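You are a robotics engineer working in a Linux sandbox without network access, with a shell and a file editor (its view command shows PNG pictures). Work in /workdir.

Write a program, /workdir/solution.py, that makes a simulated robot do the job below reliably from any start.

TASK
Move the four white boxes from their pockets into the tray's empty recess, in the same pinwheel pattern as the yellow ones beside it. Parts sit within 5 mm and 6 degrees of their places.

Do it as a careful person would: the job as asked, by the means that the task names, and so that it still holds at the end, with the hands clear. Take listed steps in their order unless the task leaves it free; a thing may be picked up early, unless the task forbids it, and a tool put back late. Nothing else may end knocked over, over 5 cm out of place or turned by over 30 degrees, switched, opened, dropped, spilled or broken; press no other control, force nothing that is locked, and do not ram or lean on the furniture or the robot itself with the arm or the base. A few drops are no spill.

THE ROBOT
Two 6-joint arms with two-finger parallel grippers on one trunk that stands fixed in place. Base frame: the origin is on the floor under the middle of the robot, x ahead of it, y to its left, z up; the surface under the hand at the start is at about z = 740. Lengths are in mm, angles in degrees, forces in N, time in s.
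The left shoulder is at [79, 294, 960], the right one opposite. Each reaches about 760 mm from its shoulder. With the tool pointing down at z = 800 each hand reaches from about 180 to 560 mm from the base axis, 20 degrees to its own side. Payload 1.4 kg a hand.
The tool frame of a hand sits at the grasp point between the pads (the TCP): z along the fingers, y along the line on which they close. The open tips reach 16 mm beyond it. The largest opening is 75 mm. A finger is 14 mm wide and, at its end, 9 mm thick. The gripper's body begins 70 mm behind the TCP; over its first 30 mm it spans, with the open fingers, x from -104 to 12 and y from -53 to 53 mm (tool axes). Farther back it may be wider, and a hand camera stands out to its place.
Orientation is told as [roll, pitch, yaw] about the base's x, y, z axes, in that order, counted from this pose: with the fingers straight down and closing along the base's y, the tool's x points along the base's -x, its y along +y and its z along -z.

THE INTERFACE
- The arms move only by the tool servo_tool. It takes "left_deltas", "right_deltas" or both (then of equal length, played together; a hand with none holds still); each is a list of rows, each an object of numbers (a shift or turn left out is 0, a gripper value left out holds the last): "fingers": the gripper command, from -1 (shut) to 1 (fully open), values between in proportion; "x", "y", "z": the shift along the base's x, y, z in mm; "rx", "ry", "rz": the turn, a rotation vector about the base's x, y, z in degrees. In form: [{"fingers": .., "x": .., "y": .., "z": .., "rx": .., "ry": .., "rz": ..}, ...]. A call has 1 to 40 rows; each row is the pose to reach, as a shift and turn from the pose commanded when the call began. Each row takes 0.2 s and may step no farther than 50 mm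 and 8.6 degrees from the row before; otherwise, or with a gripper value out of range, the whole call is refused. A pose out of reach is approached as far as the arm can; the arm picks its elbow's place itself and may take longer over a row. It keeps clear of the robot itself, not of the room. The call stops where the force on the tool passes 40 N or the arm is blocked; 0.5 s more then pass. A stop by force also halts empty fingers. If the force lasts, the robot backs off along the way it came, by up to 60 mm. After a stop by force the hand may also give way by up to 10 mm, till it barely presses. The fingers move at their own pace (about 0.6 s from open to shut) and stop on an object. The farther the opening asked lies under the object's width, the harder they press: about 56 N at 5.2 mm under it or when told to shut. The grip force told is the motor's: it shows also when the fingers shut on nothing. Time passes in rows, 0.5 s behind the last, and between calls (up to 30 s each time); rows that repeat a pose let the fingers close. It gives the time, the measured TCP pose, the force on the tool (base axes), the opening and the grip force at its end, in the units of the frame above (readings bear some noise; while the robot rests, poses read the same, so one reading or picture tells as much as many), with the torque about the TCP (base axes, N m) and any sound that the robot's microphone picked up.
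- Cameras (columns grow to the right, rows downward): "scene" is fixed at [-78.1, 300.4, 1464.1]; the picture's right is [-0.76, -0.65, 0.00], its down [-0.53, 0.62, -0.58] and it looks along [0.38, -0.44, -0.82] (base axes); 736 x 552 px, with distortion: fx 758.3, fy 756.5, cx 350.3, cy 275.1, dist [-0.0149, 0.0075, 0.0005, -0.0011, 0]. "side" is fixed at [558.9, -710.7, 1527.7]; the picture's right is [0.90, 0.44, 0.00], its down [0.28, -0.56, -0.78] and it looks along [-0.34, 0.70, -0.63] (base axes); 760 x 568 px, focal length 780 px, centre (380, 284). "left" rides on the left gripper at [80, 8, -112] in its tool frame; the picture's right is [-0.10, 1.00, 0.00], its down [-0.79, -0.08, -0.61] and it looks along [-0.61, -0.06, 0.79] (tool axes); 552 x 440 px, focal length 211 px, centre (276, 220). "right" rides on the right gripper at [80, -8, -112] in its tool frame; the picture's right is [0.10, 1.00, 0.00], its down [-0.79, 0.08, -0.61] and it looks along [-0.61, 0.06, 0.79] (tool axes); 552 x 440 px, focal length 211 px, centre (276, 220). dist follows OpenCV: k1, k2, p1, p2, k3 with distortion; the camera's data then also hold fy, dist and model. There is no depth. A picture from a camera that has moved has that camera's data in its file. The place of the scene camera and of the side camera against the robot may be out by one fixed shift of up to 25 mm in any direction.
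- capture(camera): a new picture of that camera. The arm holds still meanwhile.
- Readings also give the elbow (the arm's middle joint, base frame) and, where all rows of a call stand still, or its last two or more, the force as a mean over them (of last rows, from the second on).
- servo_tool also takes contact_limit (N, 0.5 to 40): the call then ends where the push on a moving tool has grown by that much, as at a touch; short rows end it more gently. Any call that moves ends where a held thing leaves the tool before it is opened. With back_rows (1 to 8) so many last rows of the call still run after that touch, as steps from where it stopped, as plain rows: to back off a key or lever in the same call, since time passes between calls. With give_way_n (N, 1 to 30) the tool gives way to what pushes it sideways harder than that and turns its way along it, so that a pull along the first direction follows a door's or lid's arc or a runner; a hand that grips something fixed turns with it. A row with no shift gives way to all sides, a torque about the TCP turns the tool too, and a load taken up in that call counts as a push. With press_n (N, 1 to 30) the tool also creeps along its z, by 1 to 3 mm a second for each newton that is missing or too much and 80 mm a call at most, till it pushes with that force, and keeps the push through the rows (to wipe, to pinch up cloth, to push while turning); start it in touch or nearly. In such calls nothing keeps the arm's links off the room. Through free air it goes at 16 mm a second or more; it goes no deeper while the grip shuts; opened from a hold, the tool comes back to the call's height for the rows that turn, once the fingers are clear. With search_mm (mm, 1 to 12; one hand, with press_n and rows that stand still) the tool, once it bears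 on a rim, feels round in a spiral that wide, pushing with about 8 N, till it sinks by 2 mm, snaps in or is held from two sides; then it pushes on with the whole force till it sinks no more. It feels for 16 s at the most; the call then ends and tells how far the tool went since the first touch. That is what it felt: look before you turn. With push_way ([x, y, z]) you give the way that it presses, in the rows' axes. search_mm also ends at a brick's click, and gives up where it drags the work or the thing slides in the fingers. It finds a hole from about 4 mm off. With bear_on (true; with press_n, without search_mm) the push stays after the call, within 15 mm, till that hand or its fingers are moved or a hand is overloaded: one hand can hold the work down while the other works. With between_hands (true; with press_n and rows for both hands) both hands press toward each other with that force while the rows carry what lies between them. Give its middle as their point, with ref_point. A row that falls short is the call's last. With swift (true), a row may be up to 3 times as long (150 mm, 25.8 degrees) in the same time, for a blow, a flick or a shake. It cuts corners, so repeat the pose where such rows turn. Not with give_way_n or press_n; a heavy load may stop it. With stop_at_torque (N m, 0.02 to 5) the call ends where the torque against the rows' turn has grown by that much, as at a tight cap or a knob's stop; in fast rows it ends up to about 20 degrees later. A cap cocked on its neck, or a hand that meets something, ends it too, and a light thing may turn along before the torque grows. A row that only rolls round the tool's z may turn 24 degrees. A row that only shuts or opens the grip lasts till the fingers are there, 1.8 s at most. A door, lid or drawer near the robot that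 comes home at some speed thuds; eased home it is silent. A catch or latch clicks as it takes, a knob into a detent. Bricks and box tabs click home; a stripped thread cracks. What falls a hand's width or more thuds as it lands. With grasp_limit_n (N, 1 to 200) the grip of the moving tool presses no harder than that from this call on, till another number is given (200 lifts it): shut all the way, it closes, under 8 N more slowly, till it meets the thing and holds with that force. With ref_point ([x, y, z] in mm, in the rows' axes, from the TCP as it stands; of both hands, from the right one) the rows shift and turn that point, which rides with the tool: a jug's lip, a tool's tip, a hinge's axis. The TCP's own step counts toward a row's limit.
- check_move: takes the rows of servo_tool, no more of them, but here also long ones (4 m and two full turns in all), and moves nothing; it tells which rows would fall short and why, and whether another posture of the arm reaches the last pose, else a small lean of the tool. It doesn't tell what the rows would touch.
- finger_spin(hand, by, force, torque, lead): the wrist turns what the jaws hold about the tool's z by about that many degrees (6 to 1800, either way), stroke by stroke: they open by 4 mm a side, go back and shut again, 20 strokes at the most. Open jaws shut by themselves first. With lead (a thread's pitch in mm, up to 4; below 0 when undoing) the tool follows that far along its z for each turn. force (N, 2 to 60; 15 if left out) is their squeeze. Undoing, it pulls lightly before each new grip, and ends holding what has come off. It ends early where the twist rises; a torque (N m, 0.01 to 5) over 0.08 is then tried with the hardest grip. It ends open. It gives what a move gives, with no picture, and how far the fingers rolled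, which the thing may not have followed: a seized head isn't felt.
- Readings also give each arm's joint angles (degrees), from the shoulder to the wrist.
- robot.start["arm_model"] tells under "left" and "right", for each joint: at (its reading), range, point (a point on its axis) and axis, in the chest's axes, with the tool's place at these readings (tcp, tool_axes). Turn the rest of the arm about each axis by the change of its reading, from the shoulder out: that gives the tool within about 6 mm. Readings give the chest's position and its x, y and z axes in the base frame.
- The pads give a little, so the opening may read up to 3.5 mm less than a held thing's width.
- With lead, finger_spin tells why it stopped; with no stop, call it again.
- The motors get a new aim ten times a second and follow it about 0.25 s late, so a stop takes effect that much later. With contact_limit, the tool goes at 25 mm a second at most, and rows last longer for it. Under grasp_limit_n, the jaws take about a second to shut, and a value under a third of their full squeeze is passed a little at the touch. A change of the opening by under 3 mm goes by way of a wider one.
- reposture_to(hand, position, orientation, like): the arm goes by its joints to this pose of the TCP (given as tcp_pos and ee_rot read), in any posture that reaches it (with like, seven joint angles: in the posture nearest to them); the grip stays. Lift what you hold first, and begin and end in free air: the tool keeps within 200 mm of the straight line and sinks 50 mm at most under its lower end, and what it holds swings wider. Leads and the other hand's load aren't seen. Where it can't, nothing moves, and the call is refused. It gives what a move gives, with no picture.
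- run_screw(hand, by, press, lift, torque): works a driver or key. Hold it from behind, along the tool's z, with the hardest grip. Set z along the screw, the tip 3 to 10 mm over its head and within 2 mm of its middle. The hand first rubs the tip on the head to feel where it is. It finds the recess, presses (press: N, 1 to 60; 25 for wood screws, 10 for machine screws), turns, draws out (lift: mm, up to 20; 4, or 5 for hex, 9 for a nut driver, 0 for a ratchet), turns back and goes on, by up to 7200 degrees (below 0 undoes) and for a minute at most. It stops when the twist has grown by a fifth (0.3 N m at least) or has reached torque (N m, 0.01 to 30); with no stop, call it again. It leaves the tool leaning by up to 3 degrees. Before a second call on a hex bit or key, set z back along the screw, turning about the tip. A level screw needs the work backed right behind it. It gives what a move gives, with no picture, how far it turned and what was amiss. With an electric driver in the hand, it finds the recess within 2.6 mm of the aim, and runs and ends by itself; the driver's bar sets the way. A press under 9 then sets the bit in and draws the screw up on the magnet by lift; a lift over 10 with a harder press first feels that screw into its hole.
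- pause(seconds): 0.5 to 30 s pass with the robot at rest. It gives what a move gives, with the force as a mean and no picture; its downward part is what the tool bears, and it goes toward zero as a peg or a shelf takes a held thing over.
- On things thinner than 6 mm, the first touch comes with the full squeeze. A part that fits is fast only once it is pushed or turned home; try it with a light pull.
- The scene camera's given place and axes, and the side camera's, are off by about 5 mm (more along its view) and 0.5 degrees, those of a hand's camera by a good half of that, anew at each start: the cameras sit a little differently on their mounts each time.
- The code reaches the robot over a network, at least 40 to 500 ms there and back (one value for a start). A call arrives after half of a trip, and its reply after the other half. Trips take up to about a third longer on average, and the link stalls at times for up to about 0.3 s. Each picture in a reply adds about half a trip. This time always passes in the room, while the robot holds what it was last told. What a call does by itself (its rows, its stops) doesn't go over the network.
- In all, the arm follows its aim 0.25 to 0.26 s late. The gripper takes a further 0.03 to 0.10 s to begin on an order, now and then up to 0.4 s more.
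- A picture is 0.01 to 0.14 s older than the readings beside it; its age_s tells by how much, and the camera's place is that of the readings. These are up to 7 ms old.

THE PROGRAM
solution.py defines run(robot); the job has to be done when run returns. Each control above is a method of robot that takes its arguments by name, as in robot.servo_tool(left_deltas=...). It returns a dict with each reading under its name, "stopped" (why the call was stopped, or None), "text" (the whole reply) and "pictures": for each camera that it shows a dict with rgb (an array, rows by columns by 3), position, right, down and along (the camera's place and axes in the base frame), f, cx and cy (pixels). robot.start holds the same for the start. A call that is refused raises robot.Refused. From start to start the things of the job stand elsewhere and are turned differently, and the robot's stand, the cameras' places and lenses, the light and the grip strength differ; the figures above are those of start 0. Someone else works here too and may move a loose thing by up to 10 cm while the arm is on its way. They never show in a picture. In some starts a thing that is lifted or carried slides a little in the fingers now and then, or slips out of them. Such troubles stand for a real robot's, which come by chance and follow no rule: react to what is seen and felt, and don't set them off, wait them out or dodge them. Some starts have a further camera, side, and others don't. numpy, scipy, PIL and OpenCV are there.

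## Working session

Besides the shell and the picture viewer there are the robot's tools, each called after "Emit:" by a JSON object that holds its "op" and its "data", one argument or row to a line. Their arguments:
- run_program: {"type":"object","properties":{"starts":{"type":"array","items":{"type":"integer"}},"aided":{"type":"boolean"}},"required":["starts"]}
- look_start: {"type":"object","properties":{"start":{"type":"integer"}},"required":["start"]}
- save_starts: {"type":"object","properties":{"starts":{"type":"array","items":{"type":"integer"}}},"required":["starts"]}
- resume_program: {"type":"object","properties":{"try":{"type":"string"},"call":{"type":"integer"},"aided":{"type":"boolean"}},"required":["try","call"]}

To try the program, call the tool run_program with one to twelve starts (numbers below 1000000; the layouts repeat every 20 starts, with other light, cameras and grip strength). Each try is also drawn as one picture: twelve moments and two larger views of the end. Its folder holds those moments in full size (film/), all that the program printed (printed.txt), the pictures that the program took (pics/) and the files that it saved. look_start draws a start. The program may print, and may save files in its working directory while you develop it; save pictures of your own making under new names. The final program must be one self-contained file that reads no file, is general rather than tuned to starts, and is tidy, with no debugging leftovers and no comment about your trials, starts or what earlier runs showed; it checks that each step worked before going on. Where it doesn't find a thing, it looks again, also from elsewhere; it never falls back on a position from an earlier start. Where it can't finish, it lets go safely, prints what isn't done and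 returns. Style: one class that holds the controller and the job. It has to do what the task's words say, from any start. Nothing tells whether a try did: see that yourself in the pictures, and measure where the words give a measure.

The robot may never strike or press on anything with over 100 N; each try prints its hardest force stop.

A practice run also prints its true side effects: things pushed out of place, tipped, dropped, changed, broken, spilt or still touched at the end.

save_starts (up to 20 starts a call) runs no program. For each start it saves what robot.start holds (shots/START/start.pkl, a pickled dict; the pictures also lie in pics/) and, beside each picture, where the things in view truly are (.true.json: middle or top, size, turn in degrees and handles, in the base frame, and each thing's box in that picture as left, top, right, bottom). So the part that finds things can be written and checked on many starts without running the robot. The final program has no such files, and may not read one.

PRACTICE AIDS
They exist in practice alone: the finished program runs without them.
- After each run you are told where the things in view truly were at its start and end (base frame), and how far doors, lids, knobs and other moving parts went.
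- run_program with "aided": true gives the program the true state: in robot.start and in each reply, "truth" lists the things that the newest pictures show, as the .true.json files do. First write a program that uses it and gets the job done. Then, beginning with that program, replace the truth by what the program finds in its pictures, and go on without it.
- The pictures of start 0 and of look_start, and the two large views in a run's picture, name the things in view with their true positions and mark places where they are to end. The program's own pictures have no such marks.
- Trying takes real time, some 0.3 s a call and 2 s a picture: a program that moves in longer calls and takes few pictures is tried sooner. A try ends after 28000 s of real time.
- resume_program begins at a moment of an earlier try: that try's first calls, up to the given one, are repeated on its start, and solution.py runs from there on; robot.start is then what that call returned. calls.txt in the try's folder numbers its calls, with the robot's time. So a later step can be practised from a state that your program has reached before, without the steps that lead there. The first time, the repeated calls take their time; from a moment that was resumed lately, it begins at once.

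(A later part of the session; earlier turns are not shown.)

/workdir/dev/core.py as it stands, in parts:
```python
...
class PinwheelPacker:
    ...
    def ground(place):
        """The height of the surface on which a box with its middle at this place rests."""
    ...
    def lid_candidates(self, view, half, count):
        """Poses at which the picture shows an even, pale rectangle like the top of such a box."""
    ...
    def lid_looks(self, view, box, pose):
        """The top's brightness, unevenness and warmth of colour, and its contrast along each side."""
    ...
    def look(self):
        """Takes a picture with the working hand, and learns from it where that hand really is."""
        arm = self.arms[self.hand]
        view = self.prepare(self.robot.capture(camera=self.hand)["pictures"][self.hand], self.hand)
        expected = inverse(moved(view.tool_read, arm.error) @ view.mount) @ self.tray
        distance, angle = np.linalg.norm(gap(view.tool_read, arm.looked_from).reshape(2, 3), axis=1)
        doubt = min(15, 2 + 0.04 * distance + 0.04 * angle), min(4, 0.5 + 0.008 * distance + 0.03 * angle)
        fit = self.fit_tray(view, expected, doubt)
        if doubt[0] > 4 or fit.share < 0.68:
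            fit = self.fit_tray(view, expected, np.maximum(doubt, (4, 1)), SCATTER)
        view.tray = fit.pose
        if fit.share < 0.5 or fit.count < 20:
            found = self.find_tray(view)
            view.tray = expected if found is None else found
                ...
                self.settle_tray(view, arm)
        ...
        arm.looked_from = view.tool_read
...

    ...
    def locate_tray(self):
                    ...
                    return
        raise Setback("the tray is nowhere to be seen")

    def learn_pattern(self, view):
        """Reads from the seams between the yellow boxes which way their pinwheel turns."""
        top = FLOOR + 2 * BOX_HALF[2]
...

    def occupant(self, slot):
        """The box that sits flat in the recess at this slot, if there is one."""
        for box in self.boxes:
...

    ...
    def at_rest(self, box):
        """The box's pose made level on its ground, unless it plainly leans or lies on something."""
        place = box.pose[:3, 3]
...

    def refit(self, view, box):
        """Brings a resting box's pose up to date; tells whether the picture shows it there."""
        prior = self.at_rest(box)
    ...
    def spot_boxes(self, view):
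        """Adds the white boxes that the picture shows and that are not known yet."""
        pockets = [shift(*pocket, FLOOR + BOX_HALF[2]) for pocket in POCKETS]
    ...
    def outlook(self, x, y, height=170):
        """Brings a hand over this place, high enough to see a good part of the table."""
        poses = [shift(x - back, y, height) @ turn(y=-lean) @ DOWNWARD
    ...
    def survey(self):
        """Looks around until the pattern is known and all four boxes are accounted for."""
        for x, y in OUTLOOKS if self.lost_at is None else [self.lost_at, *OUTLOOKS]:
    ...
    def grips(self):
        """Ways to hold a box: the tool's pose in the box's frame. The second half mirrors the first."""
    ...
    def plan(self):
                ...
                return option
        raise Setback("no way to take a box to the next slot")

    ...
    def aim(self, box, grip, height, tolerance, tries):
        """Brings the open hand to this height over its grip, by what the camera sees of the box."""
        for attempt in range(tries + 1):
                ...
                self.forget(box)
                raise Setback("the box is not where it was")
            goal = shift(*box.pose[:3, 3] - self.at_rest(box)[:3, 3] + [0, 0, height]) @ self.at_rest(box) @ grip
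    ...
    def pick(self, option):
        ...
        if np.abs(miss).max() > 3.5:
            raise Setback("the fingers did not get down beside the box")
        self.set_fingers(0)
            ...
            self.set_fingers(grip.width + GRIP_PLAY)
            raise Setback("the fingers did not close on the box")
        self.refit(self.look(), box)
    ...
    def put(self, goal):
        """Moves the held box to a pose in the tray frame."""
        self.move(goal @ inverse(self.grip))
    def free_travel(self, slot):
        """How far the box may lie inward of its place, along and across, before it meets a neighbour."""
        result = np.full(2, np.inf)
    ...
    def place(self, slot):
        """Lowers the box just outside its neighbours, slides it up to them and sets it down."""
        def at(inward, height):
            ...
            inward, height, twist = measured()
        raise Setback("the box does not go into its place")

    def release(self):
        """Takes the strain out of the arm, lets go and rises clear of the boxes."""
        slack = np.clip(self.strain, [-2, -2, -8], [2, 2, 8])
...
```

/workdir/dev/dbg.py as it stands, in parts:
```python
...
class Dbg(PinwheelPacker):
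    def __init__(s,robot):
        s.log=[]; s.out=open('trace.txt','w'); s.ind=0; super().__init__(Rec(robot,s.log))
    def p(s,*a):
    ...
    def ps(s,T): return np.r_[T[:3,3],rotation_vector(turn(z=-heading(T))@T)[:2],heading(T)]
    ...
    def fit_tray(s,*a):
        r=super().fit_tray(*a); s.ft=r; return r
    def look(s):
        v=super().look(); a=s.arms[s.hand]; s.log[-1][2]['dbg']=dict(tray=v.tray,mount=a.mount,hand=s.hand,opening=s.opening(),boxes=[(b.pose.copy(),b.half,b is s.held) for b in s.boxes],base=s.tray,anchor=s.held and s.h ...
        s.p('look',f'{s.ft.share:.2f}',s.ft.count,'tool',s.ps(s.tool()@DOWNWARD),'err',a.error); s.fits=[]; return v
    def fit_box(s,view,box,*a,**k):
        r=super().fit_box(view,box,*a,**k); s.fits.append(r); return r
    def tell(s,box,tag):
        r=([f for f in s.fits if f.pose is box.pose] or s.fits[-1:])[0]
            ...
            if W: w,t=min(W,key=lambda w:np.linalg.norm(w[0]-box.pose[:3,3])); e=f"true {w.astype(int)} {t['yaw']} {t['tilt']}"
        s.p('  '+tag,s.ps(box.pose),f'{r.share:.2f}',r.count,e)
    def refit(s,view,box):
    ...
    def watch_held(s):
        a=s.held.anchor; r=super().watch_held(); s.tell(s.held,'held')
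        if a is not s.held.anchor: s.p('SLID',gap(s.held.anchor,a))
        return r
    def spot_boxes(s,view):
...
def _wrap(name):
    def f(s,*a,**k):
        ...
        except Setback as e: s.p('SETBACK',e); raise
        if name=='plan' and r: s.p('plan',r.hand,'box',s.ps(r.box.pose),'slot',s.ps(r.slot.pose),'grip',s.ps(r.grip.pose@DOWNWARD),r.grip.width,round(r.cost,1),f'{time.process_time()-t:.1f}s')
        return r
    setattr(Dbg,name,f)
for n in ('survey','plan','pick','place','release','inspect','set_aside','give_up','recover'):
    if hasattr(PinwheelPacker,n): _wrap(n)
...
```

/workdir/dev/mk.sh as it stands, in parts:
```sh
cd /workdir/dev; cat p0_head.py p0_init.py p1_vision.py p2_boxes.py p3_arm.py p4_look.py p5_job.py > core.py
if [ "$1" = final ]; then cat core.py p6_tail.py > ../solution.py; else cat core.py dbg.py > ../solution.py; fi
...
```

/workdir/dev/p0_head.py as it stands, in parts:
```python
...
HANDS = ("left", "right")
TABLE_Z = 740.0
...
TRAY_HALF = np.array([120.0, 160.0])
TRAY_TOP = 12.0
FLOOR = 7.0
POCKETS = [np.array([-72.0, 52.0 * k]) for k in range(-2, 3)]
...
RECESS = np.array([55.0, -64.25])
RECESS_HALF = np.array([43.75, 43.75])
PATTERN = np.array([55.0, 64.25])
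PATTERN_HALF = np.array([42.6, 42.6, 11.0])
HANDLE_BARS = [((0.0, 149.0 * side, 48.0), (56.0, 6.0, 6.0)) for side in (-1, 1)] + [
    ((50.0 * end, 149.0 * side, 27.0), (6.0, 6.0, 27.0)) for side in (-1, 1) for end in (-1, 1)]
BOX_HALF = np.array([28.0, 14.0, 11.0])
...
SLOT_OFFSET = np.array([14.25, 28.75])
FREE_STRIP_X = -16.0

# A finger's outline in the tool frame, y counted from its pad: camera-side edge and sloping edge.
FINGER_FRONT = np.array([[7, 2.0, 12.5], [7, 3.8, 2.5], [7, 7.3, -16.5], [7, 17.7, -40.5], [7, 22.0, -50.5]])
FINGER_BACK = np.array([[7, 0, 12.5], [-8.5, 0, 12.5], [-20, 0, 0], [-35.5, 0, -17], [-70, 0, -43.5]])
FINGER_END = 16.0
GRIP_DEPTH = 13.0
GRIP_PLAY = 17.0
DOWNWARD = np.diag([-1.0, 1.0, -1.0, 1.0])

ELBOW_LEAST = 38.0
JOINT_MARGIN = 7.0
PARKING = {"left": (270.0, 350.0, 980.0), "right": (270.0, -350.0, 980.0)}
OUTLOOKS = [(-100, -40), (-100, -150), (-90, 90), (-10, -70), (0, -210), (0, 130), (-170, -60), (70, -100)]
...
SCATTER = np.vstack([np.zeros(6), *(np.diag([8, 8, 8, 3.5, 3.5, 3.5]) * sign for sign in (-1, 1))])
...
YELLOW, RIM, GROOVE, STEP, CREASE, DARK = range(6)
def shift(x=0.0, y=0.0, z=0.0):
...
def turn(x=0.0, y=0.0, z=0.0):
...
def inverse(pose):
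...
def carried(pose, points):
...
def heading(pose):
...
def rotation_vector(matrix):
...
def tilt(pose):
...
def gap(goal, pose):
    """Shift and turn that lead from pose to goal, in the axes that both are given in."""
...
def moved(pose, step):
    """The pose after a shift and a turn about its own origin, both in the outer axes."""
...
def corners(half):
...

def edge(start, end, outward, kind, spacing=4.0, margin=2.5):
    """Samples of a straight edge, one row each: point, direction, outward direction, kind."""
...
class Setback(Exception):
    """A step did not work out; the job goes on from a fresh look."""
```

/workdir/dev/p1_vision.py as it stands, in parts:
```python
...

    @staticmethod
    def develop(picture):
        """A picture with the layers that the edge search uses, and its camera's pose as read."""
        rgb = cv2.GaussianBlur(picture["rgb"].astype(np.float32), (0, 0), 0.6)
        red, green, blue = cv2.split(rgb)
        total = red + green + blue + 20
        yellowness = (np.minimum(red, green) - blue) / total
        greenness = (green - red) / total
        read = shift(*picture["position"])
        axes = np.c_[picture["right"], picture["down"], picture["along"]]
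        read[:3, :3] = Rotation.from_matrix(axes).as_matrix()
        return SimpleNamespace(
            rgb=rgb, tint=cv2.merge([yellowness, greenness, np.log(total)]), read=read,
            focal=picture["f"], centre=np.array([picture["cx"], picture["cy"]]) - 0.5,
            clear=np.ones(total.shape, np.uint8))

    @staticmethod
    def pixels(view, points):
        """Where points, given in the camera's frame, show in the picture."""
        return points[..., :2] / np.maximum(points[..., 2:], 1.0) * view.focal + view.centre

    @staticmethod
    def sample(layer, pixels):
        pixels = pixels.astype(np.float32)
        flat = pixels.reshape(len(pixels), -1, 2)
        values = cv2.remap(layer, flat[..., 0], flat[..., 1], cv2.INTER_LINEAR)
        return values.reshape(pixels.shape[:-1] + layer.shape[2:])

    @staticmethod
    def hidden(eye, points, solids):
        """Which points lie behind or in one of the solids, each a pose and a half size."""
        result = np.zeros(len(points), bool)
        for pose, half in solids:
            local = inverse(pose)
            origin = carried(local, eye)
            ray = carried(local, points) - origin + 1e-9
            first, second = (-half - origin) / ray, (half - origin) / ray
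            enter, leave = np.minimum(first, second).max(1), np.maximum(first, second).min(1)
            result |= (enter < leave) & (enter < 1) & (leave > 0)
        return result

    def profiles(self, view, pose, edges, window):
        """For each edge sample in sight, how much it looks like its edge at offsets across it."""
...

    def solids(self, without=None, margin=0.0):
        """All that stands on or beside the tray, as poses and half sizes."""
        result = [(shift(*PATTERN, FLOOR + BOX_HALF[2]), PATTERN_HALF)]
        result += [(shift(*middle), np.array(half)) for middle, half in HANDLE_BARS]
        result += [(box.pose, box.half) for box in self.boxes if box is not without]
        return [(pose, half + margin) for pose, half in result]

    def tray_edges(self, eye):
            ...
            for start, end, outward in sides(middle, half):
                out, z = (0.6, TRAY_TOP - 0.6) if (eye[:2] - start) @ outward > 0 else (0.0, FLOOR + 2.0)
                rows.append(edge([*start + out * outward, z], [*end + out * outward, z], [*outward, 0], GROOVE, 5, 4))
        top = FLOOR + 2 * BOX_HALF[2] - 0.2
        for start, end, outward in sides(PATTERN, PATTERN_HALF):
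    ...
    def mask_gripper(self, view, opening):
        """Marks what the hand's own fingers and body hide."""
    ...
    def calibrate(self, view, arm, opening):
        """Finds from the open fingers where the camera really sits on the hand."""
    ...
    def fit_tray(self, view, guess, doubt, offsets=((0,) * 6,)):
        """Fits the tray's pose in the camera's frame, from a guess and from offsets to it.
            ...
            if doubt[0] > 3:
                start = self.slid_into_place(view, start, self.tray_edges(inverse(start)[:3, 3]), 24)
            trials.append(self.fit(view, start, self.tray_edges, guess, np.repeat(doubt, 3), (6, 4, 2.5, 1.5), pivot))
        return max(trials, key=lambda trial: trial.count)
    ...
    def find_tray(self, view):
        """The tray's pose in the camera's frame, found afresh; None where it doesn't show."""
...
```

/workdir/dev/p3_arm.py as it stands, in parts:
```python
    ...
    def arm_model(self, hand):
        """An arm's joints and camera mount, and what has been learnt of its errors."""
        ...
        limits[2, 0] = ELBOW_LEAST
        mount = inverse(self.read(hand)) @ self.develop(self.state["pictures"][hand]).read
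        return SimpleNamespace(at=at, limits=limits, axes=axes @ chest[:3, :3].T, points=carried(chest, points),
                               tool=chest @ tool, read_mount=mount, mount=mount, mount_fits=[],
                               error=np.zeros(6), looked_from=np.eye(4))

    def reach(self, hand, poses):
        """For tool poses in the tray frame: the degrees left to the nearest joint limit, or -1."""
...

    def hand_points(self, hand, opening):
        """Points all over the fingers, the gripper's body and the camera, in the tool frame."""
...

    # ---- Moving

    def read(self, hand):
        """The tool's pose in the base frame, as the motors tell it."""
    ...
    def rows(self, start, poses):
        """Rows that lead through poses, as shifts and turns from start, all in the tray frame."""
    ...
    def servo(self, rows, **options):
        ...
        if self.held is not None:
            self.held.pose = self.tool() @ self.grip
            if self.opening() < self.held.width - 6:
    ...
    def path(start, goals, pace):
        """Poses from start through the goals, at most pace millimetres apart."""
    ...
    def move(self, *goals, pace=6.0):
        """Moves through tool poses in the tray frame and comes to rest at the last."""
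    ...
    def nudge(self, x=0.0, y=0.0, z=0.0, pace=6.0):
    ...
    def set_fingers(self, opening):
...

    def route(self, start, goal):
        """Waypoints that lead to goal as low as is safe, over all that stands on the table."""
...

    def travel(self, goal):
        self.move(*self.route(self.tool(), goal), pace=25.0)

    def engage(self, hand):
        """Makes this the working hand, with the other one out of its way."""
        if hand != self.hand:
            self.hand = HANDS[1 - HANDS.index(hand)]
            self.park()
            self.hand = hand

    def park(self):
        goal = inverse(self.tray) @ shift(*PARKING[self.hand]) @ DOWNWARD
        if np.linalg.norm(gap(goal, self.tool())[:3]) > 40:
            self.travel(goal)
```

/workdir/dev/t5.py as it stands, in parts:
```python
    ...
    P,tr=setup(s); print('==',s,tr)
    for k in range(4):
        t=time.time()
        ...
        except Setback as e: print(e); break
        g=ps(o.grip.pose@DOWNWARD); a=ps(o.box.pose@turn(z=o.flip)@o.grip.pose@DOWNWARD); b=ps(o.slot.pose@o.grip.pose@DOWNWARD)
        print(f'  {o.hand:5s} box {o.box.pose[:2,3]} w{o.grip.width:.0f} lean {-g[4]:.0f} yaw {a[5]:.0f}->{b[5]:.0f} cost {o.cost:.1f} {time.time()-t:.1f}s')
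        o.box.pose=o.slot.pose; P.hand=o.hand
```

View /workdir/start0/pics/000_side.png

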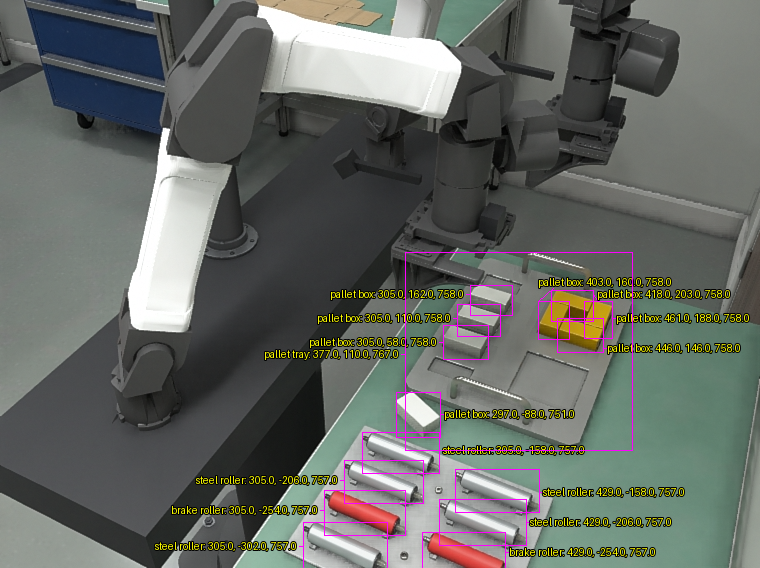

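```bash
cd /workdir/dev; mkdir -p /tmp/dev_v2; cp p*.py dbg.py /tmp/dev_v2/
python3 - <<'E'
import re
def sub(f,a,b):
    s=open(f).read(); assert s.count(a)==1,(f,a,s.count(a)); open(f,'w').write(s.replace(a,b))
sub('p0_head.py',"FREE_STRIP_X = -16.0\n","STAGES = [(-16.0, y) for y in (-105.0, -65.0, -25.0, 15.0)]\nCLUTTER_TOP = 33.0\n")
sub('p0_head.py',"ELBOW_LEAST = 38.0\n","# The robot's own beam along the table's near edge, in the base frame.\nBEAM = (58.0, 0.0, 828.0)\nBEAM_HALF = np.array([100.0, 900.0, 40.0])\n\nELBOW_LEAST = 38.0\n")
sub('p0_head.py',"FINGER_END = 16.0\n","FINGER_END = 16.0\nCAMERA_BODY = (88.0, 0.0, -123.0)\nCAMERA_HALF = np.array([17.0, 25.0, 17.0])\n")
sub('p0_head.py',"def edge(start,","def sole(half):\n    \"\"\"Points all over a box's underside.\"\"\"\n    return np.array(list(product(np.linspace(-1, 1, 7), np.linspace(-1, 1, 4), [-1]))) * half\n\n\ndef edge(start,")
sub('p1_vision.py','''    def solids(self, without=None, margin=0.0):
        """All that stands on or beside the tray, as poses and half sizes."""
        result = [(shift(*PATTERN, FLOOR + BOX_HALF[2]), PATTERN_HALF)]
        result += [(shift(*middle), np.array(half)) for middle, half in HANDLE_BARS]
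        result += [(box.pose, box.half) for box in self.boxes if box is not without]
        return [(pose, half + margin) for pose, half in result]
''','''    def beam(self):
        return inverse(self.tray) @ shift(*BEAM), BEAM_HALF

    def fixtures(self):
        """The yellow pattern, the robot's beam and the tray's handles, as poses and half sizes."""
        handles = [(shift(*middle), np.array(half)) for middle, half in HANDLE_BARS]
        return [(shift(*PATTERN, FLOOR + BOX_HALF[2]), PATTERN_HALF), self.beam(), *handles]

    def solids(self, without=None, margin=0.0):
        """The fixtures and the white boxes."""
        result = self.fixtures() + [(box.pose, box.half) for box in self.boxes if box is not without]
        return [(pose, half + margin) for pose, half in result]
''')
sub('p1_vision.py','''                out, z = (0.6, TRAY_TOP - 0.6) if (eye[:2] - start) @ outward > 0 else (0.0, FLOOR + 2.0)
                rows.append(edge([*start + out * outward, z], [*end + out * outward, z], [*outward, 0], GROOVE, 5, 4))
''','''                if (eye[:2] - start) @ outward < 0:
                    rows.append(edge([*start, FLOOR + 2], [*end, FLOOR + 2], [*outward, 0], GROOVE, 4, 4))
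''')
sub('p1_vision.py',"self.tray_edges(inverse(start)[:3, 3]), 24)","self.tray_edges(inverse(start)[:3, 3]),\n                                             24 if doubt[0] < 12 else 34)")
E
cat > p0_init.py <<'E'
    def __init__(self, robot):
        self.robot = robot
        self.state = dict(robot.start)
        self.arms = {hand: self.arm_model(hand) for hand in HANDS}
        self.grips = self.list_grips()
        self.hand = None
        self.tray = None
        self.slots = []
        self.boxes = []
        self.lost_at = None
        self.held = None
        self.strain = np.zeros(3)
        self.failed_poses = []

E
python3 - <<'E'
s=open('/workdir/dev/p3_arm.py').read()
def sub(a,b):
    global s
    assert s.count(a)==1,(a,s.count(a)); s=s.replace(a,b)
sub("error=np.zeros(6), looked_from=np.eye(4))","error=np.zeros(6), looked_from=shift(z=2000))")
a=s.index("    def hand_points("); b=s.index("    # ---- Moving")
s=s[:a]+'''    @staticmethod
    def hand_points(opening):
        """Points all over the fingers, the gripper's body and the camera, in the tool frame."""
        points = []
        for z in (FINGER_END, 12, 9, 6, 3, 0, -5, -12, -20, -30, -42):
            back = np.interp(-z, -FINGER_BACK[1:, 2], FINGER_BACK[1:, 0])
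            thickness = max(9.0, np.interp(-z, -FINGER_FRONT[:, 2], FINGER_FRONT[:, 1]))
            points += product(np.linspace(back, 7, 5),
                              np.outer((-1, 1), (opening / 2, opening / 2 + thickness)).ravel(), [z])
        wide = 37 + opening / 3
        points += product(np.linspace(-104, 12, 12), np.linspace(-wide, wide, 12), [-52])
        points += product((-104, -46, 12), (-wide, wide), (-76, -100))
        return np.vstack([points, CAMERA_BODY + corners(CAMERA_HALF)])

    @staticmethod
    def clearance(poses, points, solids, margin=0.0):
        """For each pose, the least distance from the points that ride with it to the solids."""
        poses = np.array(poses)
        cloud = points @ poses[:, :3, :3].transpose(0, 2, 1) + poses[:, None, :3, 3]
        least = np.full(len(poses), np.inf)
        for pose, half in solids:
            beyond = np.abs(carried(inverse(pose), cloud)) - half - margin
            distance = np.linalg.norm(np.maximum(beyond, 0), axis=2) + np.minimum(beyond.max(2), 0)
            least = np.minimum(least, distance.min(1))
        return least

    def doubt(self, pose):
        """By how many millimetres and degrees the arm's error at this pose may differ from the last seen."""
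        distance, angle = np.linalg.norm(gap(pose, self.arms[self.hand].looked_from).reshape(2, 3), axis=1)
        return min(18, 1 + 0.04 * distance + 0.1 * angle), min(4, 0.3 + 0.008 * distance + 0.03 * angle)

    def passable(self, poses):
        """Whether the hand and its load can pass through these tool poses without a look."""
        points = self.hand_points(self.opening())
        if self.held is not None:
            points = np.vstack([points, carried(self.held.grip, sole(self.held.half))])
        sway = np.array([3 + self.doubt(pose)[0] for pose in poses])
        margin = np.c_[sway, sway, np.full(len(sway), 13)][:, None]
        clutter = np.eye(4), np.array([2000, 2000, CLUTTER_TOP])
        return self.clearance(poses, points, [clutter, *self.solids(without=self.held)], margin).min() > 0

'''+s[b:]
sub("self.held.pose = self.tool() @ self.grip","self.held.pose = self.tool() @ self.held.grip")
a=s.index("    def route("); b=s.index("    def engage(")
s=s[:a]+'''    def travel(self, goal):
        """Goes to a tool pose over all that is in the way; in tight room it looks before coming down."""
        start = self.tool()
        for height in np.arange(0, 200, 6.0) + min(start[2, 3], goal[2, 3]):
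            lifted, over = (shift(z=max(0.0, height - pose[2, 3])) @ pose for pose in (start, goal))
            if self.passable([lifted, *self.path(lifted, [over], 10)]):
                break
        if self.passable(self.path(over, [goal], 10)):
            return self.move(lifted, over, goal, pace=25.0)
        self.move(lifted, over, pace=25.0)
        for _ in range(3):
            self.look()
            if np.abs(gap(over, self.tool())[[0, 1, 3, 4, 5]]).max() < 3:
                break
            self.move(over)
        return self.move(goal, pace=10.0)

'''+s[b:]
open('/workdir/dev/p3_arm.py','w').write(s)
E
cat > p4_look.py <<'E'
    # ---- Looking

    def prepare(self, picture, camera):
        """A developed picture, with the camera's mount and the tool's pose as read; a fixed camera is its own tool."""
        view = self.develop(picture)
        view.mount, view.tool_read = np.eye(4), view.read
        if camera in HANDS:
            arm, opening = self.arms[camera], self.state[f"{camera}_opening"]
            if opening > 70 and len(arm.mount_fits) < 7:
                self.calibrate(view, arm, opening)
            view.mount, view.tool_read = arm.mount, view.read @ inverse(arm.read_mount)
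            self.mask_gripper(view, opening)
        return view

    def capture(self, camera):
        return self.prepare(self.robot.capture(camera=camera)["pictures"][camera], camera)

    def learn_error(self, view, arm):
        arm.looked_from = inverse(view.mount @ view.tray)
        arm.error = gap(self.tray @ arm.looked_from, view.tool_read)

    def look(self):
        """Takes a picture with the working hand, and learns from it where that hand really is."""
        arm, view = self.arms[self.hand], self.capture(self.hand)
        tool = inverse(self.tray) @ moved(view.tool_read, arm.error)
        expected, doubt = inverse(tool @ view.mount), self.doubt(tool)
        fit = self.fit_tray(view, expected, doubt)
        if doubt[0] > 4 or fit.share < 0.68:
            wider = self.fit_tray(view, expected, np.maximum(doubt, (4, 1)), SCATTER)
            fit = wider if wider.count > 1.1 * fit.count else fit
        view.tray = fit.pose
        if fit.share < 0.5 or fit.count < 20:
            found = self.find_tray(view)
            view.tray = expected if found is None else found
            miss = gap(inverse(view.mount @ view.tray), tool)
            if np.linalg.norm(miss[:3]) > 12 + 1.5 * doubt[0] or abs(miss[5]) > 3 + 1.5 * doubt[1]:
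                self.follow_tray(self.tray @ tool @ view.mount @ view.tray)
        self.learn_error(view, arm)
        return view

    def follow_tray(self, pose):
        """Notes that the tray has been moved to this pose, and with it all boxes but those on the table."""
        before, self.tray = self.tray, shift(*pose[:2, 3], TABLE_Z) @ turn(z=heading(pose))
        for box in self.boxes:
            if not self.ground(box.pose[:3, 3]):
                box.pose = inverse(self.tray) @ before @ box.pose

    def place_tray(self, views):
        """Sets the tray's pose in the base frame from those views that show it; tells whether any does."""
        for view in views.values():
            view.tray = self.find_tray(view)
        views = {camera: view for camera, view in views.items() if view.tray is not None}
        if not views:
            return False
        poses = {camera: view.tool_read @ view.mount @ view.tray for camera, view in views.items()}
        bearing = turn(z=heading(poses[max(poses, key=lambda camera: camera not in HANDS)]))
        places = [view.tool_read[:2, 3] - (bearing @ inverse(view.mount @ view.tray))[:2, 3]
                  if camera in HANDS else poses[camera][:2, 3] for camera, view in views.items()]
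        self.tray = shift(*np.median(places, axis=0), TABLE_Z) @ bearing
        for hand in set(HANDS) & set(views):
            self.learn_error(views[hand], self.arms[hand])
        return True

    def locate_tray(self):
        """Finds the tray in the first pictures, else in new ones from other places."""
        pictures = self.robot.start["pictures"]
        if self.place_tray({camera: self.prepare(picture, camera) for camera, picture in pictures.items()}):
            return
        for (x, y), (hand, side) in product(((300, 130), (360, 260), (330, 20)), zip(HANDS, (1, -1))):
            self.engage(hand)
            self.travel(inverse(self.tray) @ shift(x, y * side, 950) @ DOWNWARD)
            if self.place_tray({camera: self.capture(camera) for camera in (hand, "scene")}):
                return
        raise Setback("the tray is nowhere to be seen")

    def learn_pattern(self, view):
        """Reads from the seams between the yellow boxes which way their pinwheel turns."""
        top = FLOOR + 2 * BOX_HALF[2]
        strength = {}
        for side in (1, -1):
            seams = []
            for angle in range(0, 360, 90):
                ends = carried(shift(*PATTERN, top) @ turn(z=angle), [[14.3, 17 * side, 0], [14.3, 41 * side, 0]])
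                seams.append(edge(*ends, turn(z=angle)[:3, 0], GROOVE, 2))
            found = self.profiles(view, view.tray, np.vstack(seams), 1.5)
            strength[side] = 0.0 if found is None else found.response.max(1).clip(0).sum()
        side = max(strength, key=strength.get)
        if strength[side] > 1.0 + 2 * strength[-side]:
            place = shift(*SLOT_OFFSET * [-1, side], FLOOR + BOX_HALF[2])
            self.slots = [SimpleNamespace(pose=shift(*RECESS) @ turn(z=angle * side) @ place,
                                          inward=np.array([1, -side]))
                          for angle in (90, 0, 270, 180)]

    def occupant(self, slot):
        """The box that sits flat in the recess at this slot, if there is one."""
        for box in self.boxes:
            offset = inverse(slot.pose) @ box.pose
            top = carried(box.pose, corners(box.half))[:, 2].max() - FLOOR
            if (box is not self.held and np.linalg.norm(offset[:2, 3]) < 9 and abs(offset[1, 0]) < 0.12
                    and top < 2 * BOX_HALF[2] + 3.2):
                return box
        return None

    def forget(self, box):
        self.boxes = [other for other in self.boxes if other is not box]
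        self.lost_at = box.pose[:2, 3]
        if box is self.held:
            self.held = None

    def at_rest(self, box):
        """The box's pose made level on its ground, unless it plainly leans or lies on something."""
        place = box.pose[:3, 3]
        level = shift(*place[:2], self.ground(place) + box.half[2]) @ turn(z=heading(box.pose))
        return level if tilt(box.pose) < 4 and abs(level[2, 3] - place[2]) < 3 else box.pose

    def refit(self, view, box):
        """Brings a resting box's pose up to date; tells whether the picture shows it there."""
        prior = self.at_rest(box)
        trials = [self.fit_box(view, box, prior, [4, 4, 1.2, 2, 2, 5], windows)
                  for windows in ((3, 2, 1.5), (7, 4, 2.5, 1.5))]
        if max(trial.share for trial in trials) < 0.7:
            trials += [self.fit_box(view, box, prior, [8, 8, 3, 6, 6, 8], (6, 4, 2.5, 1.5),
                                    start=prior @ moved(np.eye(4), offset * [1, 1, 0.5, 2.5, 2.5, 2.5]))
                       for offset in SCATTER]
        fit = max(trials, key=lambda trial: trial.count)
        if fit.share < 0.6 or fit.count < 22:
            return False
        box.pose = fit.pose
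        return True

    def is_box(self, view, box, fit):
        looks = self.lid_looks(view, box, fit.pose)
        return (looks is not None and fit.share > 0.68 and fit.count > 40 and looks.rough < 0.13
                and looks.light > 90 and np.abs(looks.contrast).mean() > 0.2)

    def spot_boxes(self, view):
        """Adds the white boxes that the picture shows and that are not known yet."""
        homes = [shift(*pocket, FLOOR + BOX_HALF[2]) for pocket in POCKETS] + [slot.pose for slot in self.slots]
        for guesses in (lambda: homes, lambda: self.lid_candidates(view, BOX_HALF, 10)):
            for guess in guesses() if len(self.boxes) < 4 else []:
                box = SimpleNamespace(pose=guess, half=BOX_HALF)
                fit = self.fit_box(view, box, guess, [3, 3, 1, 1, 1, 4], (3, 2, 1.5))
                apart = self.clearance([fit.pose], np.linspace(-1, 1, 5)[:, None] * [18, 0, 0], self.solids())[0] > 6
                if apart and len(self.boxes) < 4 and self.is_box(view, box, fit):
                    box.pose = fit.pose
                    self.boxes.append(box)

    def outlook(self, x, y, height=170):
        """Brings a hand over this place, high enough to see a good part of the table."""
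        poses = [shift(x - back, y, height) @ turn(y=-lean) @ DOWNWARD
                 for back, lean in ((0, 0), (0, 10), (30, 10), (30, 20), (70, 20), (110, 20), (-30, 0))]
        free = self.clearance(poses, self.hand_points(75), [self.beam()]) > 25
        nearer = HANDS[int(carried(self.tray, [x, y, 0])[1] < 0)]
        for hand in (self.hand or nearer, nearer):
            for pose, spare in zip(poses, self.reach(hand, poses) * free):
                if spare > 0:
                    self.engage(hand)
                    self.travel(pose)
                    self.set_fingers(75)
                    return True
        return False

    def survey(self):
        """Looks around until the pattern is known and all four boxes are accounted for."""
        for x, y in OUTLOOKS if self.lost_at is None else [self.lost_at, *OUTLOOKS]:
            if self.slots and len(self.boxes) == 4:
                break
            if self.outlook(x, y):
                view = self.look()
                if not self.slots:
                    self.learn_pattern(view)
                self.spot_boxes(view)
        self.lost_at = None

    def inspect(self):
        """Looks at the filled recess from above; tells whether all four boxes sit in their places."""
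        self.outlook(*RECESS, height=110)
        view = self.look()
        for box in self.boxes[:]:
            if not self.refit(view, box):
                self.forget(box)
        return all(self.occupant(slot) for slot in self.slots)

E
cat > p5_job.py <<'E'
    # ---- Planning

    @staticmethod
    def list_grips():
        """Ways to hold a box, each with the tool's pose in the box's frame. The second half mirrors the first."""
        outline = np.vstack([np.linspace(start, end, 40) for start, end in (
            ([7, 0, -20], [7, 0, FINGER_END]), ([-8, 0, FINGER_END], FINGER_BACK[1]), FINGER_BACK[1:3])])
        result = []
        for angle, lean in product(range(0, 360, 90), range(-20, 45, 5)):
            leaning = turn(y=-lean) @ DOWNWARD
            x, _, z = carried(leaning, outline).T
            touching = x[z < z.min() + GRIP_DEPTH]
            middle = min((touching.min() + touching.max()) / 2, touching.min() + 14)
            seat = shift(-middle, 0, BOX_HALF[2] - GRIP_DEPTH - z.min()) @ leaning
            lengthwise = angle % 180 > 0
            for offset in (0,) if lengthwise else (0, -8, 8, -14.3, 14.3):
                result.append(SimpleNamespace(
                    pose=turn(z=angle) @ shift(x=offset) @ seat, width=56.0 if lengthwise else 28.0,
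                    cost=0.06 * abs(lean - 15) + 0.04 * abs(offset)))
        return result

    def room_costs(self, box_pose, solids):
        """What each grip costs at a box in this pose, for want of room around the hand."""
        poses = np.array([box_pose @ grip.pose for grip in self.grips])
        widths = np.array([grip.width for grip in self.grips])
        room, from_beam = np.zeros((2, len(poses)))
        floors = [(shift(z=TRAY_TOP / 2 - 2), np.r_[TRAY_HALF, TRAY_TOP / 2]), (shift(z=-50), np.array([900, 900, 48]))]
        for width in set(widths):
            alike, points = widths == width, self.hand_points(width + GRIP_PLAY)
            room[alike] = self.clearance(poses[alike], points, solids + floors)
            from_beam[alike] = self.clearance(poses[alike], points, [self.beam()])
        cost = 0.3 * np.maximum(0, 6 - room) ** 2 + 0.05 * np.maximum(0, 20 - from_beam) ** 2
        for failed in self.failed_poses:
            cost += [4.0 * (np.abs(gap(pose, failed)).max() < 12) for pose in poses]
        return np.where(room > 1.5, cost, np.inf)

    def grip_costs(self, box_pose, solids):
        """What each grip costs either hand at a box in this pose, by the room and by the arm's reach."""
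        costs = np.tile(self.room_costs(box_pose, solids), (len(HANDS), 1))
        free = np.isfinite(costs[0])
        poses = np.array([box_pose @ grip.pose for grip in self.grips])[free]
        for row, hand in zip(costs, HANDS) if free.any() else ():
            spare = self.reach(hand, np.vstack([poses, shift(z=40) @ poses])).reshape(2, -1).min(0)
            row[free] += np.where(spare > 0, 0.004 * np.maximum(0, 25 - spare) ** 2, np.inf)
        return costs

    def cheapest(self, take, put, **rest):
        """The best hand and grip for taking a box and putting it down, either end first."""
        base = np.add.outer([0.5 * (hand != self.hand) for hand in HANDS], [grip.cost for grip in self.grips])
        costs = np.array([take, np.roll(take, len(self.grips) // 2, axis=1)]) + put + base
        flip, hand, grip = np.unravel_index(costs.argmin(), costs.shape)
        return SimpleNamespace(cost=min(costs.min(), HOPELESS), flip=180 * flip, hand=HANDS[hand],
                               grip=self.grips[grip], **rest)

    def obstructs(self, box, pose):
        """Whether the box lies where another one at this pose, or on its way down to it, would be."""
        points = np.vstack([sole(BOX_HALF) + [0, 0, z] for z in (4, 18, 32)])
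        return self.clearance([pose], points, [(box.pose, box.half)])[0] < 7

    def plan(self):
        """The next move: a hand, a box, a grip and a goal, such that the later ones stay easy."""
        slots = [slot for slot in self.slots if self.occupant(slot) is None]
        boxes = [box for box in self.boxes if all(box is not self.occupant(slot) for slot in self.slots)]
        if not slots or not boxes:
            raise Setback("no further box is to be seen" if slots else "the yellow pattern is not to be seen")
        fixed = self.fixtures() + [(slot.pose, BOX_HALF) for slot in self.slots if self.occupant(slot)]
        takes = [self.grip_costs(self.at_rest(box), self.take_solids(box)) for box in boxes]
        puts = [self.grip_costs(slot.pose, fixed + [(earlier.pose, BOX_HALF) for earlier in slots[:k]])
                for k, slot in enumerate(slots)]
        blockers = [box for box in boxes if self.obstructs(box, slots[0].pose)]
        options = []
        for b, box in enumerate(boxes):
            others = [(other.pose, other.half) for other in boxes if other is not box]
            put = np.maximum(puts[0], self.room_costs(slots[0].pose, others))
            put += HOPELESS * any(other is not box for other in blockers)
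            option = self.cheapest(takes[b], put, box=box, goal=slots[0].pose, slot=slots[0])
            option.later = min(sum(min(self.cheapest(take, put).cost, DETOUR + 6) for take, put in zip(order, puts[1:]))
                               for order in permutations(takes[:b] + takes[b + 1:]))
            options.append(option)
        best = min(options, key=lambda option: option.cost + option.later)
        if best.cost > DETOUR:
            movable = [(box, take) for box, take in zip(boxes, takes)
                       if not blockers or any(box is other for other in blockers)]
            best = min([best, *self.detours(movable, puts[0])], key=lambda option: option.cost)
        if best.cost >= HOPELESS:
            raise Setback("no way to take a box to the next slot")
        return best

    def take_solids(self, box):
        return self.solids(without=box)

    def free_stages(self, box):
        """Poses on the flat of the tray at which this box can be put down for a while."""
        poses = [shift(*place, TRAY_TOP + BOX_HALF[2]) @ turn(z=90) for place in STAGES]
        return [pose for pose in poses if not any(self.obstructs(other, pose) for other in self.boxes if other is not box)]

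    def detours(self, movable, put):
        """Moves that first put a box down on the tray, to take it up again with a better grip."""
        for box, take in movable:
            for stage in self.free_stages(box):
                there = self.grip_costs(stage, self.solids(without=box))
                option = self.cheapest(take, there, box=box, goal=stage, slot=None)
                option.cost += DETOUR + self.cheapest(there, put).cost
                yield option

    # ---- Picking

    def aim(self, box, grip, height, tolerance, tries):
        """Brings the open hand to this height over its grip, by what the camera sees of the box."""
        for attempt in range(tries + 1):
            if not self.refit(self.look(), box):
                self.forget(box)
                raise Setback("the box is not where it was")
            goal = shift(*box.pose[:3, 3] - self.at_rest(box)[:3, 3] + [0, 0, height]) @ self.at_rest(box) @ grip
            miss = gap(goal, self.tool())
            within = np.abs(miss) < tolerance
            if within.all() or attempt == tries:
                return miss
            self.move(shift(z=-miss[2] * within[2]) @ goal)

    def pick(self, option):
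        box, grip = option.box, option.grip
        box.pose = box.pose @ turn(z=option.flip)
        self.engage(option.hand)
        self.set_fingers(grip.width + GRIP_PLAY)
        self.travel(shift(z=38) @ self.at_rest(box) @ grip.pose)
        miss = self.aim(box, grip.pose, GRIP_DEPTH + 8, [2.5, 2.5, 6, 2, 2, 2], 5)
        if np.abs(miss[[0, 1, 3, 4, 5]]).max() > 4.5:
            raise Setback("the hand did not get over the box")
        miss = self.aim(box, grip.pose, 0, [1.8] * 6, 5)
        if np.abs(miss).max() > 3.5:
            raise Setback("the fingers did not get down beside the box")
        self.set_fingers(0)
        if abs(self.opening() - grip.width + 1) > 3.5:
            raise Setback("the fingers did not close on the box")
        self.refit(self.look(), box)
        box.width, box.origin = grip.width, self.at_rest(box)
        box.grip = box.first_grip = self.squared(inverse(self.tool()) @ box.pose)
        self.held = box
        self.nudge(z=20)

    @staticmethod
    def squared(grip):
        """A box's pose in the tool frame, set square between the pads."""
        axis = grip[:3, np.abs(grip[1, :3]).argmax()]
        return moved(grip, np.r_[0, 0, 0, np.degrees(np.cross(axis * np.sign(axis[1]), [0, 1, 0]))])

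    # ---- Placing

    def watch_held(self):
        """Looks, and gives the held box's pose in the tray frame, also where it has slid or swung."""
        view = self.look()
        box, tool = self.held, self.tool()
        prior = tool @ box.first_grip
        across = np.cross(tool[:3, 1], [0, 0, 1])
        frame = shift(*prior[:3, 3])
        frame[:3, :3] = Rotation.from_matrix(np.c_[across, tool[:3, 1], np.cross(across, tool[:3, 1])]).as_matrix()
        pivot = inverse(prior) @ frame

        def best_of(starts, spread, windows):
            return max((self.fit_box(view, box, prior, spread, windows, pivot, start) for start in starts),
                       key=lambda trial: trial.count)

        def slid(x, z, angle):
            return frame @ shift(x, 0, z) @ turn(y=angle) @ inverse(pivot)

        fit = best_of([tool @ box.grip, *(slid(0, z, 0) for z in (0, -4, -8))], [0.8, 1, 6, 0.4, 3, 0.4], (3, 2, 1.5))
        if fit.share < 0.75:
            starts = [slid(*offset) for offset in product((-5, 0, 5), (0, -5, -10), (-14, 0, 14))]
            wide = best_of(starts, [4, 1, 6, 0.4, 12, 0.4], (5, 3, 2, 1.5))
            fit = wide if wide.count > fit.count + 6 else fit
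        if fit.share > 0.55:
            box.grip = inverse(tool) @ fit.pose
        box.pose = tool @ box.grip
        return box.pose

    def put(self, goal):
        """Moves the held box to a pose in the tray frame."""
        self.move(goal @ inverse(self.held.grip))

    def free_travel(self, slot):
        """How far the box may lie inward of its place, along and across, before it meets a neighbour."""
        result = np.full(2, np.inf)
        for box in filter(None, map(self.occupant, self.slots)):
            points = carried(inverse(slot.pose) @ box.pose, corners(box.half))[:, :2] * slot.inward
            apart = points.min(0) - BOX_HALF[:2]
            if apart.min() < -10:
                result[apart.argmax()] = min(result[apart.argmax()], apart.max())
        return result

    def place(self, slot):
        """Lowers the box just outside its neighbours, slides it up to them and sets it down."""
        def at(inward, height):
            return slot.pose @ shift(*inward * slot.inward, height)

        def measured():
            """The box's way inward, its foot's margin to the rim, its height and its twist, by a new look."""
            offset = inverse(slot.pose) @ self.watch_held()
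            foot = carried(offset, sole(BOX_HALF))[:, :2] * slot.inward
            return SimpleNamespace(inward=offset[:2, 3] * slot.inward, margin=foot.min(0) + RECESS_HALF - SLOT_OFFSET,
                                   height=offset[2, 3], twist=np.abs(rotation_vector(offset)).max())

        free = self.free_travel(slot)
        outside = np.where(np.isfinite(free), free - 5, 2.5)
        self.travel(at(outside, 40) @ inverse(self.held.grip))
        now = measured()
        for attempt in range(5):
            inside = np.full(2, 2.0 + 0.7 * attempt)
            if now.height > 18:
                for _ in range(6):
                    if np.abs(now.inward - outside).max() < 2 and now.twist < 1.5 and now.height < 34:
                        break
                    self.put(at(outside, np.clip(now.height - 3, 27, 30)))
                    now = measured()
                self.strain[:] = 0
                for _ in range(2):
                    if now.height > 15:
                        self.put(at(outside, 11))
                        now = measured()
            for _ in range(6):
                pushed = (self.strain @ slot.pose[:3, :3])[:2] * slot.inward
                done = (now.margin > 1.7 + 0.5 * attempt) | (pushed > 6 + 2 * attempt)
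                if now.height > 18 or (done.all() and now.twist < 1.5):
                    break
                self.put(at(np.where(done, np.minimum(now.inward, inside + 1), inside), np.clip(now.height, 6, 12)))
                now = measured()
            for _ in range(3):
                if now.height > 18 or now.height < 1 or self.strain[2] < -16:
                    break
                self.put(at(np.maximum(now.inward, inside - 1), -2.5))
                now = measured()
            if now.height < 2.5:
                return self.release()
            self.nudge(z=6 - self.strain[2])
            now = measured()
        raise Setback("the box does not go into its place")

    def set_down(self, goal):
        """Puts the held box down on the flat, at a pose in the tray frame."""
        self.travel(shift(z=36) @ goal @ inverse(self.held.grip))
        for height in (26, 26, 8, -2, -2):
            if self.watch_held()[2, 3] - goal[2, 3] < 1.5:
                break
            if height > 0:
                self.strain[:] = 0
            self.put(shift(z=height) @ goal)
        self.release()

    def release(self):
        """Takes the strain out of the arm, lets go and rises clear of the boxes."""
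        slack = np.clip(self.strain, [-2, -2, -8], [2, 2, 8])
        if np.abs(self.strain - slack).max() > 1:
            self.nudge(*slack - self.strain)
        box, self.held = self.held, None
        self.set_fingers(box.width + GRIP_PLAY)
        self.nudge(z=32)
        view = self.look()
        if not self.refit(view, box):
            self.forget(box)
        for other in filter(None, map(self.occupant, self.slots)):
            if other is not box:
                self.refit(view, other)

    # ---- The job

    def set_aside(self):
        """Puts the held box down where the hand has most room, or back where it came from."""
        box = self.held
        goals = [stage @ turn(z=flip) for stage in self.free_stages(box) for flip in (0, 180)]
        tools = [goal @ inverse(box.grip) for goal in [*goals, box.origin]]
        room = self.clearance(tools, self.hand_points(box.width + GRIP_PLAY), self.solids(without=box))
        room = np.where(self.reach(self.hand, tools) > 0, room, 0)
        room[-1] = 2
        self.set_down([*goals, box.origin][room.argmax()])

    def let_go(self):
        """Opens the fingers where they are, and rises."""
        if self.held is not None:
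            self.forget(self.held)
        self.set_fingers(min(75, max(self.opening() + GRIP_PLAY / 2, 45)))
        self.nudge(z=max(5, 70 - self.tool()[2, 3]))

    def recover(self):
        """Gets the hand empty and clear after a setback."""
        for attempt in range(4) if self.hand else ():
            try:
                return self.set_aside() if self.held is not None and attempt < 2 else self.let_go()
            except (Setback, self.robot.Refused) as setback:
                print(f"While getting clear: {setback}")
        return None

    def carry_out(self, option):
        """Makes a planned move. A pose at which it goes wrong is avoided from then on."""
        pose = self.at_rest(option.box) @ turn(z=option.flip)
        try:
            self.pick(option)
            pose = option.goal
            self.place(option.slot) if option.slot else self.set_down(option.goal)
        except Setback:
            self.failed_poses.append(pose @ option.grip.pose)
            raise

    def pack(self):
        """Moves boxes until a last look shows all four in their places; tells whether it came to that."""
        self.locate_tray()
        self.engage(HANDS[int(carried(self.tray, [*RECESS, 0])[1] < -30)])
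        for _ in range(18):
            try:
                self.survey()
                if not self.slots or not all(self.occupant(slot) for slot in self.slots):
                    self.carry_out(self.plan())
                elif self.inspect():
                    return True
            except (Setback, self.robot.Refused) as setback:
                print(f"Setback: {setback}")
                self.recover()
        return False

    def run(self):
        try:
            if self.pack():
                print("Done: the four white boxes sit in the recess.")
            else:
                missing = sum(self.occupant(slot) is None for slot in self.slots) if self.slots else 4
                print(f"Not done: {missing} of the four places in the recess are not seen to be filled.")
            self.park()
        except (Setback, self.robot.Refused) as setback:
            print(f"Stopped: {setback}")
E
sed -i 's/^CLUTTER_TOP = 33.0$/CLUTTER_TOP = 33.0/; s/^ELBOW_LEAST = 38.0$/# Costs in planning: of putting a box down on the way, and of what cannot be done.\nDETOUR = 8.0\nHOPELESS = 100.0\n\nELBOW_LEAST = 38.0/' p0_head.py
sed -i 's/self.tray = None/self.tray = shift(400, 0, TABLE_Z)/' p0_init.py
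python3 - <<'E'
s=open('/workdir/dev/dbg.py').read()
s=s.replace("anchor=s.held and s.held.anchor","anchor=s.held and s.held.first_grip")
s=s.replace("""        a=s.held.anchor; r=super().watch_held(); s.tell(s.held,'held')
        if a is not s.held.anchor: s.p('SLID',gap(s.held.anchor,a))
        return r""","""        r=super().watch_held(); s.fits.sort(key=lambda f:f.count); s.tell(s.held,'held',gap(r,s.tool()@s.held.first_grip),'strain',s.strain); return r""")
s=s.replace("def tell(s,box,tag):","def tell(s,box,tag,*more):").replace("r.count,e)","r.count,*more,e)")
s=s.replace("'slot',s.ps(r.slot.pose)","'slot' if r.slot else 'STAGE',s.ps(r.goal)")
s=s.replace("'inspect','set_aside','give_up','recover'","'inspect','set_aside','set_down','let_go','recover','follow_tray'")
s=s.replace("r=super().fit_tray(*a); s.ft=r; return r","r=super().fit_tray(*a); s.ft.append(r); return r").replace("s.ind=0;","s.ft=[]; s.fits=[];")
s=s.replace("v=super().look(); a=","s.ft=[]; v=super().look(); ft=([f for f in s.ft if f.pose is v.tray] or [SimpleNamespace(share=-max(f.share for f in s.ft),count=0)])[0]; a=").replace("f'{s.ft.share:.2f}',s.ft.count","f'{ft.share:.2f}',ft.count")
s=s.replace("s.fits=[]; return v","s.fits=[]; s.ft=[]; return v")
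open('/workdir/dev/dbg.py','w').write(s)
s=open('/workdir/dev/t5.py').read()
s=s.replace("b=ps(o.slot.pose@","b=ps(o.goal@").replace("o.box.pose=o.slot.pose; P.hand=o.hand","o.box.pose=o.goal; P.hand=o.hand").replace("for k in range(4):","while not all(P.occupant(x) for x in P.slots):").replace("print(f'  {o.hand:5s} box {o.box.pose[:2,3]}","print(f'  {o.hand:5s} {\"\" if o.slot else \"STAGE\"} box {o.box.pose[:2,3]} {heading(o.box.pose):.0f}")
open('/workdir/dev/t5.py','w').write(s)
E
sh mk.sh; (python3 t5.py 0 1 2 3 4 5 6 7 8 9 > /tmp/a.txt & python3 t5.py 10 11 12 13 14 15 16 17 18 19 > /tmp/b.txt; wait); cat /tmp/a.txt /tmp/b.txt
```

```text
Traceback (most recent call last):
  File "/workdir/dev/t5.py", line 18, in <module>
    P,tr=setup(s); print('==',s,tr)
         ~~~~~^^^
  File "/workdir/dev/t5.py", line 10, in setup
    P=PinwheelPacker(SimpleNamespace(start=st)); P.tray=shift(*tr)
      ^^^^^^^^^^^^^^
NameError: name 'PinwheelPacker' is not defined
Traceback (most recent call last):
  File "/workdir/dev/t5.py", line 18, in <module>
    P,tr=setup(s); print('==',s,tr)
         ~~~~~^^^
  File "/workdir/dev/t5.py", line 10, in setup
    P=PinwheelPacker(SimpleNamespace(start=st)); P.tray=shift(*tr)
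      ^^^^^^^^^^^^^^
NameError: name 'PinwheelPacker' is not defined
```

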